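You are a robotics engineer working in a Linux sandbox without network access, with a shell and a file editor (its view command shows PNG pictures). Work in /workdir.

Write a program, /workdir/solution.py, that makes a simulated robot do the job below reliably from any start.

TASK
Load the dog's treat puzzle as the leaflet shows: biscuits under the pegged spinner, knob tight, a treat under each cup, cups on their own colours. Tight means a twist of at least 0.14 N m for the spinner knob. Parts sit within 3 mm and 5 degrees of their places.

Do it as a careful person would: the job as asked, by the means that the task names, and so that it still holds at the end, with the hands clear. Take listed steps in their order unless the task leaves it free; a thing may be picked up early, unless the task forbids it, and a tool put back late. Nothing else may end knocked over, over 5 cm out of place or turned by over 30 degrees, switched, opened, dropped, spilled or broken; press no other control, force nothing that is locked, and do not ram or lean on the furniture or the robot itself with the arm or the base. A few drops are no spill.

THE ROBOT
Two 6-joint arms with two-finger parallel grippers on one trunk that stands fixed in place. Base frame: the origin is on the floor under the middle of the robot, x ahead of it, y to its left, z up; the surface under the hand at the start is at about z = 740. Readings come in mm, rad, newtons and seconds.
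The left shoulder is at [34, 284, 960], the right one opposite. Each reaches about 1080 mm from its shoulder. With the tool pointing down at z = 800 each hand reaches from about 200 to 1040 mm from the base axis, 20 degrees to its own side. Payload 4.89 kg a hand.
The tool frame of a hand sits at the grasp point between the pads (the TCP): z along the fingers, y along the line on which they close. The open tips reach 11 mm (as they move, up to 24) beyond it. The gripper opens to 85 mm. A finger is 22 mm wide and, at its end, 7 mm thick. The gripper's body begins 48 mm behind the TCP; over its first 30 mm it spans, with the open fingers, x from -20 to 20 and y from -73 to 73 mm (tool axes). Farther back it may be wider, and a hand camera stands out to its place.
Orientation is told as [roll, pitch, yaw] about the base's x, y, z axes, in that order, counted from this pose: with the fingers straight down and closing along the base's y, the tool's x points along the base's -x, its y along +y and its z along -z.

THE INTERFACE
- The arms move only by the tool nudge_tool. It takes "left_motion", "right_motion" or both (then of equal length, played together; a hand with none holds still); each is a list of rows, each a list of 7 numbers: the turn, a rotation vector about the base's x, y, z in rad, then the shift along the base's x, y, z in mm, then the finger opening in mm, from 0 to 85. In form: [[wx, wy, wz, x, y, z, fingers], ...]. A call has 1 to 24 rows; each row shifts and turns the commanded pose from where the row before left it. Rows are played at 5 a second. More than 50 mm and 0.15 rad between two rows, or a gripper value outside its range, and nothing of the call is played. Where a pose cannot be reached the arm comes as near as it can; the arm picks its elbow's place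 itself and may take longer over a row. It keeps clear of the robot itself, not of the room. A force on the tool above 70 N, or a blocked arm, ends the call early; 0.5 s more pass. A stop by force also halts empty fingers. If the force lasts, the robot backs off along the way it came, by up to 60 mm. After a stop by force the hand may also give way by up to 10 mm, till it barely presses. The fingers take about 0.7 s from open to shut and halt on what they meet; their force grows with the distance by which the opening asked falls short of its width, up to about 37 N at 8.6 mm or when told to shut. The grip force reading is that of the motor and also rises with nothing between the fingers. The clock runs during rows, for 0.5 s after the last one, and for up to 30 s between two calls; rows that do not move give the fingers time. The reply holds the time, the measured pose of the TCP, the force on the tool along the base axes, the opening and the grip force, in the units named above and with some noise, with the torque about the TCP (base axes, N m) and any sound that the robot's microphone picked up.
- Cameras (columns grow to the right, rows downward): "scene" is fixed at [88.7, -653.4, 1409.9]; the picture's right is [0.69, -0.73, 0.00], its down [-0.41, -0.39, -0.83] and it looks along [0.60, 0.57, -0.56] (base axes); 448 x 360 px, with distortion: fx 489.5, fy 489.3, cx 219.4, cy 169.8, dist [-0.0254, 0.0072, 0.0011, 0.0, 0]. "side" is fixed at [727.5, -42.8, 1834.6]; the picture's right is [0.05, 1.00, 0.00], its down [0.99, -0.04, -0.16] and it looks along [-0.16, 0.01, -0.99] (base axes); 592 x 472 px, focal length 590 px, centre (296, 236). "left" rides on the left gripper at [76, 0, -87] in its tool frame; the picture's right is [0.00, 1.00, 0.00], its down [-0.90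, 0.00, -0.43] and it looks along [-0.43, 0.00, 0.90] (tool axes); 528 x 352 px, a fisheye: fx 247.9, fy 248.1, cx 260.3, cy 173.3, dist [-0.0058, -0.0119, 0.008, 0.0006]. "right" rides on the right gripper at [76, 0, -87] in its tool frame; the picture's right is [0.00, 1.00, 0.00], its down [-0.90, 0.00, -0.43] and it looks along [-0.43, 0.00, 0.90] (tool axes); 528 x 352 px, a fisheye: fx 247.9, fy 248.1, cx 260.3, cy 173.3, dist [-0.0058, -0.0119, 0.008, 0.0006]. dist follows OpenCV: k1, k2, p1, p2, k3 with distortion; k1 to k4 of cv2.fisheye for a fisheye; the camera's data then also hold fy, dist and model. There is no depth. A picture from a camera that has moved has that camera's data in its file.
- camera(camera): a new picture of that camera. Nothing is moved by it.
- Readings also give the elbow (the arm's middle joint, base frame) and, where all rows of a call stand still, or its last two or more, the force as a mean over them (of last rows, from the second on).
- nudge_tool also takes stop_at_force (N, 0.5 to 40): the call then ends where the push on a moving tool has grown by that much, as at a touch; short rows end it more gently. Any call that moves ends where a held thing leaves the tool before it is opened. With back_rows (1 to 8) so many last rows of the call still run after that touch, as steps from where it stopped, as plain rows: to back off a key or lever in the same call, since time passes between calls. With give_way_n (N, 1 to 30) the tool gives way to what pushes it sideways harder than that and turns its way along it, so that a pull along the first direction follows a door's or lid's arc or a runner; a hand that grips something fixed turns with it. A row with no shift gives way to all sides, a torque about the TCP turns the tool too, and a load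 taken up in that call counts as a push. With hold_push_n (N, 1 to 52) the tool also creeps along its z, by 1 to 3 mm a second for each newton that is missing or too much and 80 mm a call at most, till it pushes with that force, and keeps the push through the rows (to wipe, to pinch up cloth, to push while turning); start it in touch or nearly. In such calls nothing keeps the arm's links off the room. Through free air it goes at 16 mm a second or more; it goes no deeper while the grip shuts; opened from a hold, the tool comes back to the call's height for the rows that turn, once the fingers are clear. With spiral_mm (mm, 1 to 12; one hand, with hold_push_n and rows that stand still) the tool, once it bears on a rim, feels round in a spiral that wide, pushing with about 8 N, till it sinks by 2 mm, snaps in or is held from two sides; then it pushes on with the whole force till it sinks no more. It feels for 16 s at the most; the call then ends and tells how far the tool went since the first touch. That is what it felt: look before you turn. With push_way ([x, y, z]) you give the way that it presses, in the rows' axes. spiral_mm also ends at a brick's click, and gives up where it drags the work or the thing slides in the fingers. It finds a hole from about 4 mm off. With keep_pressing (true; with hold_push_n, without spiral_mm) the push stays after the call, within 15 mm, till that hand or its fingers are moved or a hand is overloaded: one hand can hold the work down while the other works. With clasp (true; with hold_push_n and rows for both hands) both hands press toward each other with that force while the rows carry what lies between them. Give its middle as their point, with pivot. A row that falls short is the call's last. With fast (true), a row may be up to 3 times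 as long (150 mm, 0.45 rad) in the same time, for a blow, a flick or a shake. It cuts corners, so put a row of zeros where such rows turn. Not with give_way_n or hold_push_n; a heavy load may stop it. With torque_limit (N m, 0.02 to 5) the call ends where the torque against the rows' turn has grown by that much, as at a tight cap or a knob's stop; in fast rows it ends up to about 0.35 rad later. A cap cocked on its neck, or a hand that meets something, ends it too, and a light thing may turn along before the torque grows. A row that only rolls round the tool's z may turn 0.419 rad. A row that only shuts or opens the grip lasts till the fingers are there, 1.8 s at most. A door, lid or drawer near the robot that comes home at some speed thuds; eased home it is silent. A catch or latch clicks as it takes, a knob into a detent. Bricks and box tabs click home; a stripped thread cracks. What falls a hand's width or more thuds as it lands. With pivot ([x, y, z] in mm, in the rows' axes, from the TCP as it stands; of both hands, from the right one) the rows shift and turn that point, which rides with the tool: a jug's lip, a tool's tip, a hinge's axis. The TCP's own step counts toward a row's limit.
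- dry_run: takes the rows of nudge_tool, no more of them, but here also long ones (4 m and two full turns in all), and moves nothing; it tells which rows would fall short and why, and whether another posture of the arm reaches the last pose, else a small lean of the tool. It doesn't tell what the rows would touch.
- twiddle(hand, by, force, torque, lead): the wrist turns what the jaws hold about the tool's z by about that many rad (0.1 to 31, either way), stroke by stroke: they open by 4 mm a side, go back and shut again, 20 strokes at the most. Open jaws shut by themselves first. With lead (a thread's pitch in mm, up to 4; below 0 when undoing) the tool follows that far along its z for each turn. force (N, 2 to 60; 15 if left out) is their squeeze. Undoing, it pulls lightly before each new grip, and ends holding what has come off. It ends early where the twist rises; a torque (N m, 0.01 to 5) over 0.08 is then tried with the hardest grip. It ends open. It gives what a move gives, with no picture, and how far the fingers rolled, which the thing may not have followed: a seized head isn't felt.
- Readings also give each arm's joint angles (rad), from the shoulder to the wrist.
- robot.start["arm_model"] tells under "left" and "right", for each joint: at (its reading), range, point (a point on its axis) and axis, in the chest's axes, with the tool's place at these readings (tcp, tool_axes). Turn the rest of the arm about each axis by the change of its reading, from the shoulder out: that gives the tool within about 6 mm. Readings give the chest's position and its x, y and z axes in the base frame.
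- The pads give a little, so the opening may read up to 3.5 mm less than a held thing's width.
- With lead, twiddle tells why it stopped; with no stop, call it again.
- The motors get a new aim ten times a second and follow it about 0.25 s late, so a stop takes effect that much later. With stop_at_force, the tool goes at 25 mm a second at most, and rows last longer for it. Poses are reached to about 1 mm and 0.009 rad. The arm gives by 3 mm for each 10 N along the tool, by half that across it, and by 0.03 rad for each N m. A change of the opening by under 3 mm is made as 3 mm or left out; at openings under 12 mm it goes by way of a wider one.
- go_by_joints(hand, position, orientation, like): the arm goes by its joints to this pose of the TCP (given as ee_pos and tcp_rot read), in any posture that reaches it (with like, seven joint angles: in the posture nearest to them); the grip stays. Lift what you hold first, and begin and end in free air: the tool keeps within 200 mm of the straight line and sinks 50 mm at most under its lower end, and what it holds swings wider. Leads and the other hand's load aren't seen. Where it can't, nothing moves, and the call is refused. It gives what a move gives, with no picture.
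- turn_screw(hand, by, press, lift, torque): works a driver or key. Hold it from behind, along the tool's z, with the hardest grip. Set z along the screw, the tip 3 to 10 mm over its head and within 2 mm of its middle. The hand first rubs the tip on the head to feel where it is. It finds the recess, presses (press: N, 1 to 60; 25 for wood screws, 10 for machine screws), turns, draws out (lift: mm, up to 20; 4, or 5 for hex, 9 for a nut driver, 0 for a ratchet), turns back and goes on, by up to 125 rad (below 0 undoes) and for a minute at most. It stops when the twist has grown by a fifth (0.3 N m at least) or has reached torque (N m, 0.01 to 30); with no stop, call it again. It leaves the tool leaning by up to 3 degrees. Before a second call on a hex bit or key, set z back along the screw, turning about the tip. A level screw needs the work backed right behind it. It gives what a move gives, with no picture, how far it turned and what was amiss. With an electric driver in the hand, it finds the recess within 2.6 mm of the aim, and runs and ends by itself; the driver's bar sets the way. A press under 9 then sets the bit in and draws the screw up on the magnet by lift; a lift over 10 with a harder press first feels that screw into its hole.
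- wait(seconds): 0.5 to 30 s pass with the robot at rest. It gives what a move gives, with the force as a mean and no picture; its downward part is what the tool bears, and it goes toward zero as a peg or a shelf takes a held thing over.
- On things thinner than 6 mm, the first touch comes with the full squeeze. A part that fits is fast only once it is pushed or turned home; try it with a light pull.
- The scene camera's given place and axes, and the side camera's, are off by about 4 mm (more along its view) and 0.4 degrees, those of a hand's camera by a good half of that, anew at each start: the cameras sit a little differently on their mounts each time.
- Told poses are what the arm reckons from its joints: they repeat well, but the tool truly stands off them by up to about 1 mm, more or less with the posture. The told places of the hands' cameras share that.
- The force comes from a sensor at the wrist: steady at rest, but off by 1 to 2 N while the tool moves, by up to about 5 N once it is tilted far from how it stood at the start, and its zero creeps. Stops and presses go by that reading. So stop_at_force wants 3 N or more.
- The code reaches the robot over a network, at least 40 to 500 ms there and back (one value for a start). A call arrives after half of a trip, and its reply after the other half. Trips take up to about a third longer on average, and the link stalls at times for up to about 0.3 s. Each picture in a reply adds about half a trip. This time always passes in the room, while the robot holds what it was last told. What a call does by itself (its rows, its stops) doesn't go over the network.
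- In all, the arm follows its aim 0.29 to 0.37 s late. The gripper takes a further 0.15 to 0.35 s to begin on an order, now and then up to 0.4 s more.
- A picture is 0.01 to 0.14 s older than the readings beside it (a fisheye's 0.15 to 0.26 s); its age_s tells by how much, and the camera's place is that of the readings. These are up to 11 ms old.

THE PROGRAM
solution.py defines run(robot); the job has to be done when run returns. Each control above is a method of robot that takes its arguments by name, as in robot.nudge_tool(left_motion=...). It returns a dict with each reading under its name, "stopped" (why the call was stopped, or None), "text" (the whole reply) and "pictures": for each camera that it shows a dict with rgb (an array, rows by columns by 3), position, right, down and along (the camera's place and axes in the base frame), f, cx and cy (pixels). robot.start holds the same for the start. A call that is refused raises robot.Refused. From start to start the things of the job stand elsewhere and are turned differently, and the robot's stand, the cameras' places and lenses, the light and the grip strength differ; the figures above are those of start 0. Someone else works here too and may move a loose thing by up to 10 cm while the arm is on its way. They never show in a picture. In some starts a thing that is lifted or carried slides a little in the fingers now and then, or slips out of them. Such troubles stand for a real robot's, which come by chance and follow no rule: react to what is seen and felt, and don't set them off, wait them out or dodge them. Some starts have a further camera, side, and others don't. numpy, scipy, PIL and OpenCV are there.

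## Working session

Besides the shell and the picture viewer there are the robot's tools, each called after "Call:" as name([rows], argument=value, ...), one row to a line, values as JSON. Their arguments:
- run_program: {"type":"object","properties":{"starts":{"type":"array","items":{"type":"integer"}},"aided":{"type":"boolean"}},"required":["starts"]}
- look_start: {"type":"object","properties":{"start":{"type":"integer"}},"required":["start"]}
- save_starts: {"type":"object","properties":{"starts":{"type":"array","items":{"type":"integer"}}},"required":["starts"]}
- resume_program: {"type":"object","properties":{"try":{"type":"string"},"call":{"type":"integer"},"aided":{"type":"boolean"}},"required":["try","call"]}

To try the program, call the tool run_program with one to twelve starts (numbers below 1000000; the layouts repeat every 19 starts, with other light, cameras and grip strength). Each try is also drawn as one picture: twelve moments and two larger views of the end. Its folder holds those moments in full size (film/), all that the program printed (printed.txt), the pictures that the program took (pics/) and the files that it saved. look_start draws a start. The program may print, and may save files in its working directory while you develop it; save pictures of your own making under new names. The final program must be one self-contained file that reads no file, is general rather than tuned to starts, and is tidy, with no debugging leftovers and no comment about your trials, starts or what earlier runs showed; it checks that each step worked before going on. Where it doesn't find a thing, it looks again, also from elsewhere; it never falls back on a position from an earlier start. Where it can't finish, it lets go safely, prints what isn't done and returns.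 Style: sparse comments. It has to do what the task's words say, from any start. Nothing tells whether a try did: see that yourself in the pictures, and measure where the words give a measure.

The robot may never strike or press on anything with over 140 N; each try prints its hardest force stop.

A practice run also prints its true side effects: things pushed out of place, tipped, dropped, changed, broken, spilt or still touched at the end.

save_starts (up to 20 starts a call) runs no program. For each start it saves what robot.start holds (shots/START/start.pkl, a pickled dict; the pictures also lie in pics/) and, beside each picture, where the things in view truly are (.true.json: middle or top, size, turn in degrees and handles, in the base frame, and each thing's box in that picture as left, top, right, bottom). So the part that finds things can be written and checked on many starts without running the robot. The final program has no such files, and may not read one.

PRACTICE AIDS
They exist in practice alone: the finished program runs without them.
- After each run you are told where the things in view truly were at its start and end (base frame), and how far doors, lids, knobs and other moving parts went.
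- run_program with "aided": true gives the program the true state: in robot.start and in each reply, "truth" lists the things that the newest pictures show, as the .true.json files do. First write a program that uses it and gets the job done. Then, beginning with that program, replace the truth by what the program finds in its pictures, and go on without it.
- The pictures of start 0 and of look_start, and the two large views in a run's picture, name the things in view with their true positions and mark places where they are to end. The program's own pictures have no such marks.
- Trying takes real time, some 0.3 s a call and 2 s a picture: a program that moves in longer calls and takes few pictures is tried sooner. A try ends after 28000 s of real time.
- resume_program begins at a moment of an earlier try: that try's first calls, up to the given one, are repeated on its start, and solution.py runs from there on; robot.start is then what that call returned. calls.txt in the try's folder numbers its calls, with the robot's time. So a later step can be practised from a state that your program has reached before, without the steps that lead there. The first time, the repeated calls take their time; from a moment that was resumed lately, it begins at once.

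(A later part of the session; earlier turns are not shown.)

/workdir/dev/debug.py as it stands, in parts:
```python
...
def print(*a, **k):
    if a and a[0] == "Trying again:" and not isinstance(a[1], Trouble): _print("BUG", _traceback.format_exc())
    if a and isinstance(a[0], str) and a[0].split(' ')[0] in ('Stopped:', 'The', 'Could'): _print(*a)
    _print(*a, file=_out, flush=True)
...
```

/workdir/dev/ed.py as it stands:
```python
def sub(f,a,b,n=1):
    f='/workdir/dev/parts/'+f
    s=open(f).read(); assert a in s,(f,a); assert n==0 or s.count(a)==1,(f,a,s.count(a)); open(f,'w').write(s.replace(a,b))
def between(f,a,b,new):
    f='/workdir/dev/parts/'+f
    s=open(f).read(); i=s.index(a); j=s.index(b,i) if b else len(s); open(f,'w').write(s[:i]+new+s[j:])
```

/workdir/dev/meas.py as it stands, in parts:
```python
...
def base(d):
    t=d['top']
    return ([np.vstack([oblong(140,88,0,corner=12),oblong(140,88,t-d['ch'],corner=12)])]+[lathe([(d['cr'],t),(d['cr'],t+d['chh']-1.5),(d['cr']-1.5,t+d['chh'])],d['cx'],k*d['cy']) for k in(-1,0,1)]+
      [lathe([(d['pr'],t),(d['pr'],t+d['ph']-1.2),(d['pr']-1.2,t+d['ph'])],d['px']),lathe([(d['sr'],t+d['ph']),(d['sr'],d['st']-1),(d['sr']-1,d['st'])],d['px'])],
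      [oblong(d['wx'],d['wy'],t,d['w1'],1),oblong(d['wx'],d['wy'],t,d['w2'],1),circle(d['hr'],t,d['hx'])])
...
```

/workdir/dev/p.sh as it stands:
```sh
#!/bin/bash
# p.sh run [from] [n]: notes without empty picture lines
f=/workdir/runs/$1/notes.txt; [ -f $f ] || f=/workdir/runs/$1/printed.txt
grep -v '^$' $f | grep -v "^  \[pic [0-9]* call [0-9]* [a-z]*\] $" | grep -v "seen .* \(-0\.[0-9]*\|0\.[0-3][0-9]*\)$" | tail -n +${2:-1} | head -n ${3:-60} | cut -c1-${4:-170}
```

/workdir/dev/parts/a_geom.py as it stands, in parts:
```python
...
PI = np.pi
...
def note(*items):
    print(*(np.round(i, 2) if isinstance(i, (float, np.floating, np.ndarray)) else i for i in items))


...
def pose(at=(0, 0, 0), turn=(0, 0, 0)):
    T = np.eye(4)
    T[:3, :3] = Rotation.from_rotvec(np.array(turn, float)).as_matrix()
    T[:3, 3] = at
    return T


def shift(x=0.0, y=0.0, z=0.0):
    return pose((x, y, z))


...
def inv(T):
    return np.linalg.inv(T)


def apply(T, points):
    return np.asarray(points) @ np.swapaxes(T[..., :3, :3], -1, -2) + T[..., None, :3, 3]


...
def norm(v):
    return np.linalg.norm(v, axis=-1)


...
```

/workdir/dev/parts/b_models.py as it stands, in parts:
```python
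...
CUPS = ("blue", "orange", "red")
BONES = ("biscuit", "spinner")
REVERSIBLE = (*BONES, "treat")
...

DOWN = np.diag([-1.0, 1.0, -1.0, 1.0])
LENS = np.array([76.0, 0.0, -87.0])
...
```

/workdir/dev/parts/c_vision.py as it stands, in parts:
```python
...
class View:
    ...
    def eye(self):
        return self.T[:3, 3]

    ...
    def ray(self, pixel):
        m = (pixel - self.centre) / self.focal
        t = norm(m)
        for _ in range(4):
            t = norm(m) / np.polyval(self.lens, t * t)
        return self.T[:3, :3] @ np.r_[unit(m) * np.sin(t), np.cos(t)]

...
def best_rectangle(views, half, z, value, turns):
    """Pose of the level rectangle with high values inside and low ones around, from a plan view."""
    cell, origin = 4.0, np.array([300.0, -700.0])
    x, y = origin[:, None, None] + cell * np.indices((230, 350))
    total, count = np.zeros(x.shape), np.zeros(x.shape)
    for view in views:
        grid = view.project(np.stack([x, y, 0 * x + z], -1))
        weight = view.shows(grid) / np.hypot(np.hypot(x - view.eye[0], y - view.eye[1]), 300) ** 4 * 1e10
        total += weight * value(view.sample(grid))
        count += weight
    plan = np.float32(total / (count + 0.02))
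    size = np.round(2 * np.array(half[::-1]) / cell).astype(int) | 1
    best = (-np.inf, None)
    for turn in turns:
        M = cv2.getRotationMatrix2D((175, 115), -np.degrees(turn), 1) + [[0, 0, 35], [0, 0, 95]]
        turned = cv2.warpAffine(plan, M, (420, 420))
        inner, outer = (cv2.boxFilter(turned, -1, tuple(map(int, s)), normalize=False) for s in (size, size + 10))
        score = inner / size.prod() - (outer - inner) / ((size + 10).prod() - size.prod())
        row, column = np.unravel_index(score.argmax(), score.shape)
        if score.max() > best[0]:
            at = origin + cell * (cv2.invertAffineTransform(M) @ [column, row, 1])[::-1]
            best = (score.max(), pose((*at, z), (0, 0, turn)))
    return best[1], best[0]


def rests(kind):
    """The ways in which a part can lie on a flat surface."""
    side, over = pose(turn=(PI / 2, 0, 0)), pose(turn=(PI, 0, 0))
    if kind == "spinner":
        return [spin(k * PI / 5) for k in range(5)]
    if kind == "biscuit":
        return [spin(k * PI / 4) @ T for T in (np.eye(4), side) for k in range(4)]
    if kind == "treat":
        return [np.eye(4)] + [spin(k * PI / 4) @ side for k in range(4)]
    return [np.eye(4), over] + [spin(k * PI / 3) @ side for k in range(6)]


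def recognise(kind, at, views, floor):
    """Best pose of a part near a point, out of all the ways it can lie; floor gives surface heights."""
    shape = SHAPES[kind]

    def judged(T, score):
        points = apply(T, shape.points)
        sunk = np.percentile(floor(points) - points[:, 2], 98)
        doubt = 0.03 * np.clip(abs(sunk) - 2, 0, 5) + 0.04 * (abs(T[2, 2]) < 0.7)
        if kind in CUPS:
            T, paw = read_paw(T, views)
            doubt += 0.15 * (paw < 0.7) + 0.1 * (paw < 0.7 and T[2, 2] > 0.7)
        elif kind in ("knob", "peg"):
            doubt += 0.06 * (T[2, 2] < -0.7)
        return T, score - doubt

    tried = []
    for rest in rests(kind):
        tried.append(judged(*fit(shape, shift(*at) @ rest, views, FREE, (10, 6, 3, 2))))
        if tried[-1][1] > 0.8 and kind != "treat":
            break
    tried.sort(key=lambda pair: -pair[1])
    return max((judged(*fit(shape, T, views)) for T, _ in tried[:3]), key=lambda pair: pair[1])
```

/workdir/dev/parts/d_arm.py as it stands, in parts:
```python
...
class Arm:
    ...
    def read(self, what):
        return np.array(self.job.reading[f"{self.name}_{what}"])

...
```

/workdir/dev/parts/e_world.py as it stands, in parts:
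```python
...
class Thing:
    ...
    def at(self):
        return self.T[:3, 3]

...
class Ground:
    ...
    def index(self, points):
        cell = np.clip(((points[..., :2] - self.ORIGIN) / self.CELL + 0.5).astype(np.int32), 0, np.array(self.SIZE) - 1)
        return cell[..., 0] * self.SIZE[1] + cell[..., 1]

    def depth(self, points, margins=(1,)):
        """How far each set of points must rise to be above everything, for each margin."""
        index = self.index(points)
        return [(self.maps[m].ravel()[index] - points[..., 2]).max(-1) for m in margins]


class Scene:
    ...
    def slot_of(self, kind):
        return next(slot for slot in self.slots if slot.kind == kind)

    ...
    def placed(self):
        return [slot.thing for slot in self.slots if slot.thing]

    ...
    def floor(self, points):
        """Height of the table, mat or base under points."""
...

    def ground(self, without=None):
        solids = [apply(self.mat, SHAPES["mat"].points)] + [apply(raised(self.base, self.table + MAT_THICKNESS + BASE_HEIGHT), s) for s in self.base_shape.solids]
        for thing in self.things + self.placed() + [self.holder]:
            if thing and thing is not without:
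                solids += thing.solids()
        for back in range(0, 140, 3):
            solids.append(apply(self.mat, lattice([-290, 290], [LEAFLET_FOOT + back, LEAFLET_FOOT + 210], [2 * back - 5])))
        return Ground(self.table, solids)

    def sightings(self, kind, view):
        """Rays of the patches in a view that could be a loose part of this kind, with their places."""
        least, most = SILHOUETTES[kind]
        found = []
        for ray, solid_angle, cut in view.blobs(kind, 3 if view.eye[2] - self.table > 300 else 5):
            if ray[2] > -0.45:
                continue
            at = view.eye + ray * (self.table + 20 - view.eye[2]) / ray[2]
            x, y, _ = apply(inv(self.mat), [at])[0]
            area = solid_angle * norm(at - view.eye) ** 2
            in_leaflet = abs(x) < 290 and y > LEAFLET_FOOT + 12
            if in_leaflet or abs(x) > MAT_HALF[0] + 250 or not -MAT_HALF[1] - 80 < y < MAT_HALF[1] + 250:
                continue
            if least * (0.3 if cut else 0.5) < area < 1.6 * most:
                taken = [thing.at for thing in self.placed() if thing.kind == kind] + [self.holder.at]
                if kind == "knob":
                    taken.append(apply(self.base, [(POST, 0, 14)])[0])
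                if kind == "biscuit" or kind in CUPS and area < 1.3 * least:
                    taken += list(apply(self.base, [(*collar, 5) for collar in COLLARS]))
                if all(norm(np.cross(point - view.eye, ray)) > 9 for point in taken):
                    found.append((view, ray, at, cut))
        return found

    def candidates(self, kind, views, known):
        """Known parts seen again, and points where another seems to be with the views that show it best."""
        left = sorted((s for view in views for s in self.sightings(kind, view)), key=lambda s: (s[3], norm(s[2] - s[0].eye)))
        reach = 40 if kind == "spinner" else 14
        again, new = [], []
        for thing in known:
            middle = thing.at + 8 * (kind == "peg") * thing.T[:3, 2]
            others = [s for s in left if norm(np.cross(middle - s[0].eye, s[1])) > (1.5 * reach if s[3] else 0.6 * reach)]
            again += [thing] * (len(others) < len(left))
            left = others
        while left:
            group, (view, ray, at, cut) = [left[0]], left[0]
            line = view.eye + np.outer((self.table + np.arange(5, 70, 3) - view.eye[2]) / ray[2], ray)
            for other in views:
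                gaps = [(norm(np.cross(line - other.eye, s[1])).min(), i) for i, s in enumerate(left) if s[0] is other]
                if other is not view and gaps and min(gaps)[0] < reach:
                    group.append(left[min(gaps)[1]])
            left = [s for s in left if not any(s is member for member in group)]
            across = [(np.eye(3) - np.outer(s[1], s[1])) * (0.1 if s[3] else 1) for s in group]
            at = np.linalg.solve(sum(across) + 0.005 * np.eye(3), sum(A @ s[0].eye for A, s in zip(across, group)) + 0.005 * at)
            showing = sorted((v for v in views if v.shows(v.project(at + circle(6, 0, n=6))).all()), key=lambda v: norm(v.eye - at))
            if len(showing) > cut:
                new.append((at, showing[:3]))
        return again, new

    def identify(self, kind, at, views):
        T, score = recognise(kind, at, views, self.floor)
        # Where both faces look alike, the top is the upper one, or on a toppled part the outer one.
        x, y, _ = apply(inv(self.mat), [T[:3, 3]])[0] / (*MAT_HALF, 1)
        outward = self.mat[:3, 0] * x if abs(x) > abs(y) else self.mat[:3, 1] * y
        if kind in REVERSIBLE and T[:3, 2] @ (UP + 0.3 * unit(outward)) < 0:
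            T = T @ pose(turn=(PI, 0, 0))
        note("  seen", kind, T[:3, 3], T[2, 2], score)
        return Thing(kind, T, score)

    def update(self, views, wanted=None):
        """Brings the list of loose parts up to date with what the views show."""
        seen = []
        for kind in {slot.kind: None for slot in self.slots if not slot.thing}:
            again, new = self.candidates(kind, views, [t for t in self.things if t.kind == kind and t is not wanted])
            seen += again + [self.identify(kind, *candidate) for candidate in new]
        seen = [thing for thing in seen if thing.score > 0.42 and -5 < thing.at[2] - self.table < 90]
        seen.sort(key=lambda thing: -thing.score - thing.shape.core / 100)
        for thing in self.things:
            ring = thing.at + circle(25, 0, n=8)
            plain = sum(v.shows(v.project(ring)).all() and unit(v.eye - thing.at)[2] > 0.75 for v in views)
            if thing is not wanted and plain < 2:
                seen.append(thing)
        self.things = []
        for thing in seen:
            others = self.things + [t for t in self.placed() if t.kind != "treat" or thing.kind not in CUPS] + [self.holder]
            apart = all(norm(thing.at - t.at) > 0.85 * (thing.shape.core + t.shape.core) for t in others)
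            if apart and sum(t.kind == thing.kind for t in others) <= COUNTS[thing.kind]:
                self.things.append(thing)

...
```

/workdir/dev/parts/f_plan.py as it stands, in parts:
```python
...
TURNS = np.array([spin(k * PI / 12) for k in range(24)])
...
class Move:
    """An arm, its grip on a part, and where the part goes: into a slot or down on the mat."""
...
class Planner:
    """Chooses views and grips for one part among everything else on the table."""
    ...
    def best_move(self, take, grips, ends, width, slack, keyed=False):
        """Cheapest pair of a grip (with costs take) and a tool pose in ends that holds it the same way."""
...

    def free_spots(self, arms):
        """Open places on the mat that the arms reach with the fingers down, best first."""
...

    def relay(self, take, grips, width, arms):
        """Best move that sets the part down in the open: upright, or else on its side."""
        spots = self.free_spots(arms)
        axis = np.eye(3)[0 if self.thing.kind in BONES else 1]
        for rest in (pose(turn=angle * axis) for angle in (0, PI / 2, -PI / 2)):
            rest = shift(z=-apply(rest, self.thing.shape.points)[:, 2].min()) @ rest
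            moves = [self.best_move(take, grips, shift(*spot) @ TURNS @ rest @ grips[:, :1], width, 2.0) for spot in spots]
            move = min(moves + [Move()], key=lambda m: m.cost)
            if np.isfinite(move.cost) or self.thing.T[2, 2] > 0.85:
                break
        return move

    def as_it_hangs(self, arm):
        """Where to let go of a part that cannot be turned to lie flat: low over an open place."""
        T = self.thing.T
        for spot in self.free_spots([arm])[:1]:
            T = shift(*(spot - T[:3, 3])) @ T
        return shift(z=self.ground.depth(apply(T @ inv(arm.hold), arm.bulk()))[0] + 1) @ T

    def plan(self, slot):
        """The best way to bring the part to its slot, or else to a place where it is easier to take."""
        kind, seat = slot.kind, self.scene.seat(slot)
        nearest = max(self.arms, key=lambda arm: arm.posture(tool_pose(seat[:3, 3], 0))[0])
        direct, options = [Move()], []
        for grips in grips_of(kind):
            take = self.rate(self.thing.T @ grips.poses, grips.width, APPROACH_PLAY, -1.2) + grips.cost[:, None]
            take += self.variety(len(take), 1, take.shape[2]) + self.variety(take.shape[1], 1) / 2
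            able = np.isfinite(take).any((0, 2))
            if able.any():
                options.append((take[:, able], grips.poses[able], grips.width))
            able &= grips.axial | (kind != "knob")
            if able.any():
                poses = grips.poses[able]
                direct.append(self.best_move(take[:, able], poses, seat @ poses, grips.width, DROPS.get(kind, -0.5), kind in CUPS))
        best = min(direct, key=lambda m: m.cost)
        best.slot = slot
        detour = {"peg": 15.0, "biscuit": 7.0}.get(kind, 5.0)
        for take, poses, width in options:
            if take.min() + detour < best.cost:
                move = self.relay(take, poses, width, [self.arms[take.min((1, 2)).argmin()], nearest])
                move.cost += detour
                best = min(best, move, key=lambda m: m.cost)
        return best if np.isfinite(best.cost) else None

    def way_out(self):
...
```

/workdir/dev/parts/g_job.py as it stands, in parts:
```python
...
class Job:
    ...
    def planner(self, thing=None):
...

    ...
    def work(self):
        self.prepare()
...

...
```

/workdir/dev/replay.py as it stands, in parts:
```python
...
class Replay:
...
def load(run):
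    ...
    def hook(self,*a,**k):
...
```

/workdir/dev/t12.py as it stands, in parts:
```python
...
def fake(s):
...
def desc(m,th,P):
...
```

Call:
resume_program(try="020_start37", call=280, aided=true)

```text
start 37: the program ran to its end; ended at 883 s after 136 calls; force stops 0; side effects: none; picture: runs/021_start37/film.png
truly, at the start (base frame, mm): treat puzzle base middle [840.0, -40.0, 775.0], turned -90.0 degrees; bone biscuit middle [973.0, -64.0, 756.0], turned 103.0 degrees; bone biscuit middle [756.0, 282.0, 756.0], turned 66.0 degrees; bone spinner middle [890.0, 285.0, 755.0], turned -120.0 degrees; lock peg middle [792.0, -414.0, 772.0], turned 124.0 degrees; round treat middle [675.0, -304.0, 748.0], turned 105.0 degrees; red paw cup middle [844.0, -397.0, 766.0], turned -100.0 degrees; round treat middle [674.0, -169.0, 751.0], turned -53.0 degrees; orange paw cup middle [689.0, -110.0, 766.0], turned -90.0 degrees; round treat middle [956.0, -282.0, 756.0], turned -147.0 degrees; blue paw cup middle [788.0, -295.0, 766.0], turned 171.0 degrees; spinner knob middle [809.0, 139.0, 759.0], turned 14.0 degrees; grey feeding mat middle [830.0, -40.0, 754.0], turned -90.0 degrees
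truly, at the end (base frame, mm): treat puzzle base middle [840.0, -40.0, 775.0], turned -90.0 degrees; bone biscuit middle [840.0, 56.0, 766.0], turned 180.0 degrees; bone biscuit middle [841.0, -56.0, 766.0], turned 0.0 degrees; bone spinner middle [840.0, 0.0, 783.0], turned 90.0 degrees; lock peg middle [841.0, -32.0, 787.0], turned -129.0 degrees; round treat middle [785.0, -138.0, 784.0], turned 116.0 degrees; red paw cup middle [833.0, -132.0, 830.0], turned 75.0 degrees; round treat middle [840.0, -138.0, 784.0], turned -43.0 degrees; orange paw cup middle [839.0, -139.0, 794.0], turned -90.0 degrees; round treat middle [896.0, -139.0, 784.0], turned -130.0 degrees; blue paw cup middle [895.0, -138.0, 794.0], turned -90.0 degrees; spinner knob middle [840.0, 0.0, 802.0], turned 11.0 degrees
Stopped: no red was found. Not done: red.
calls 416 pics 128
```

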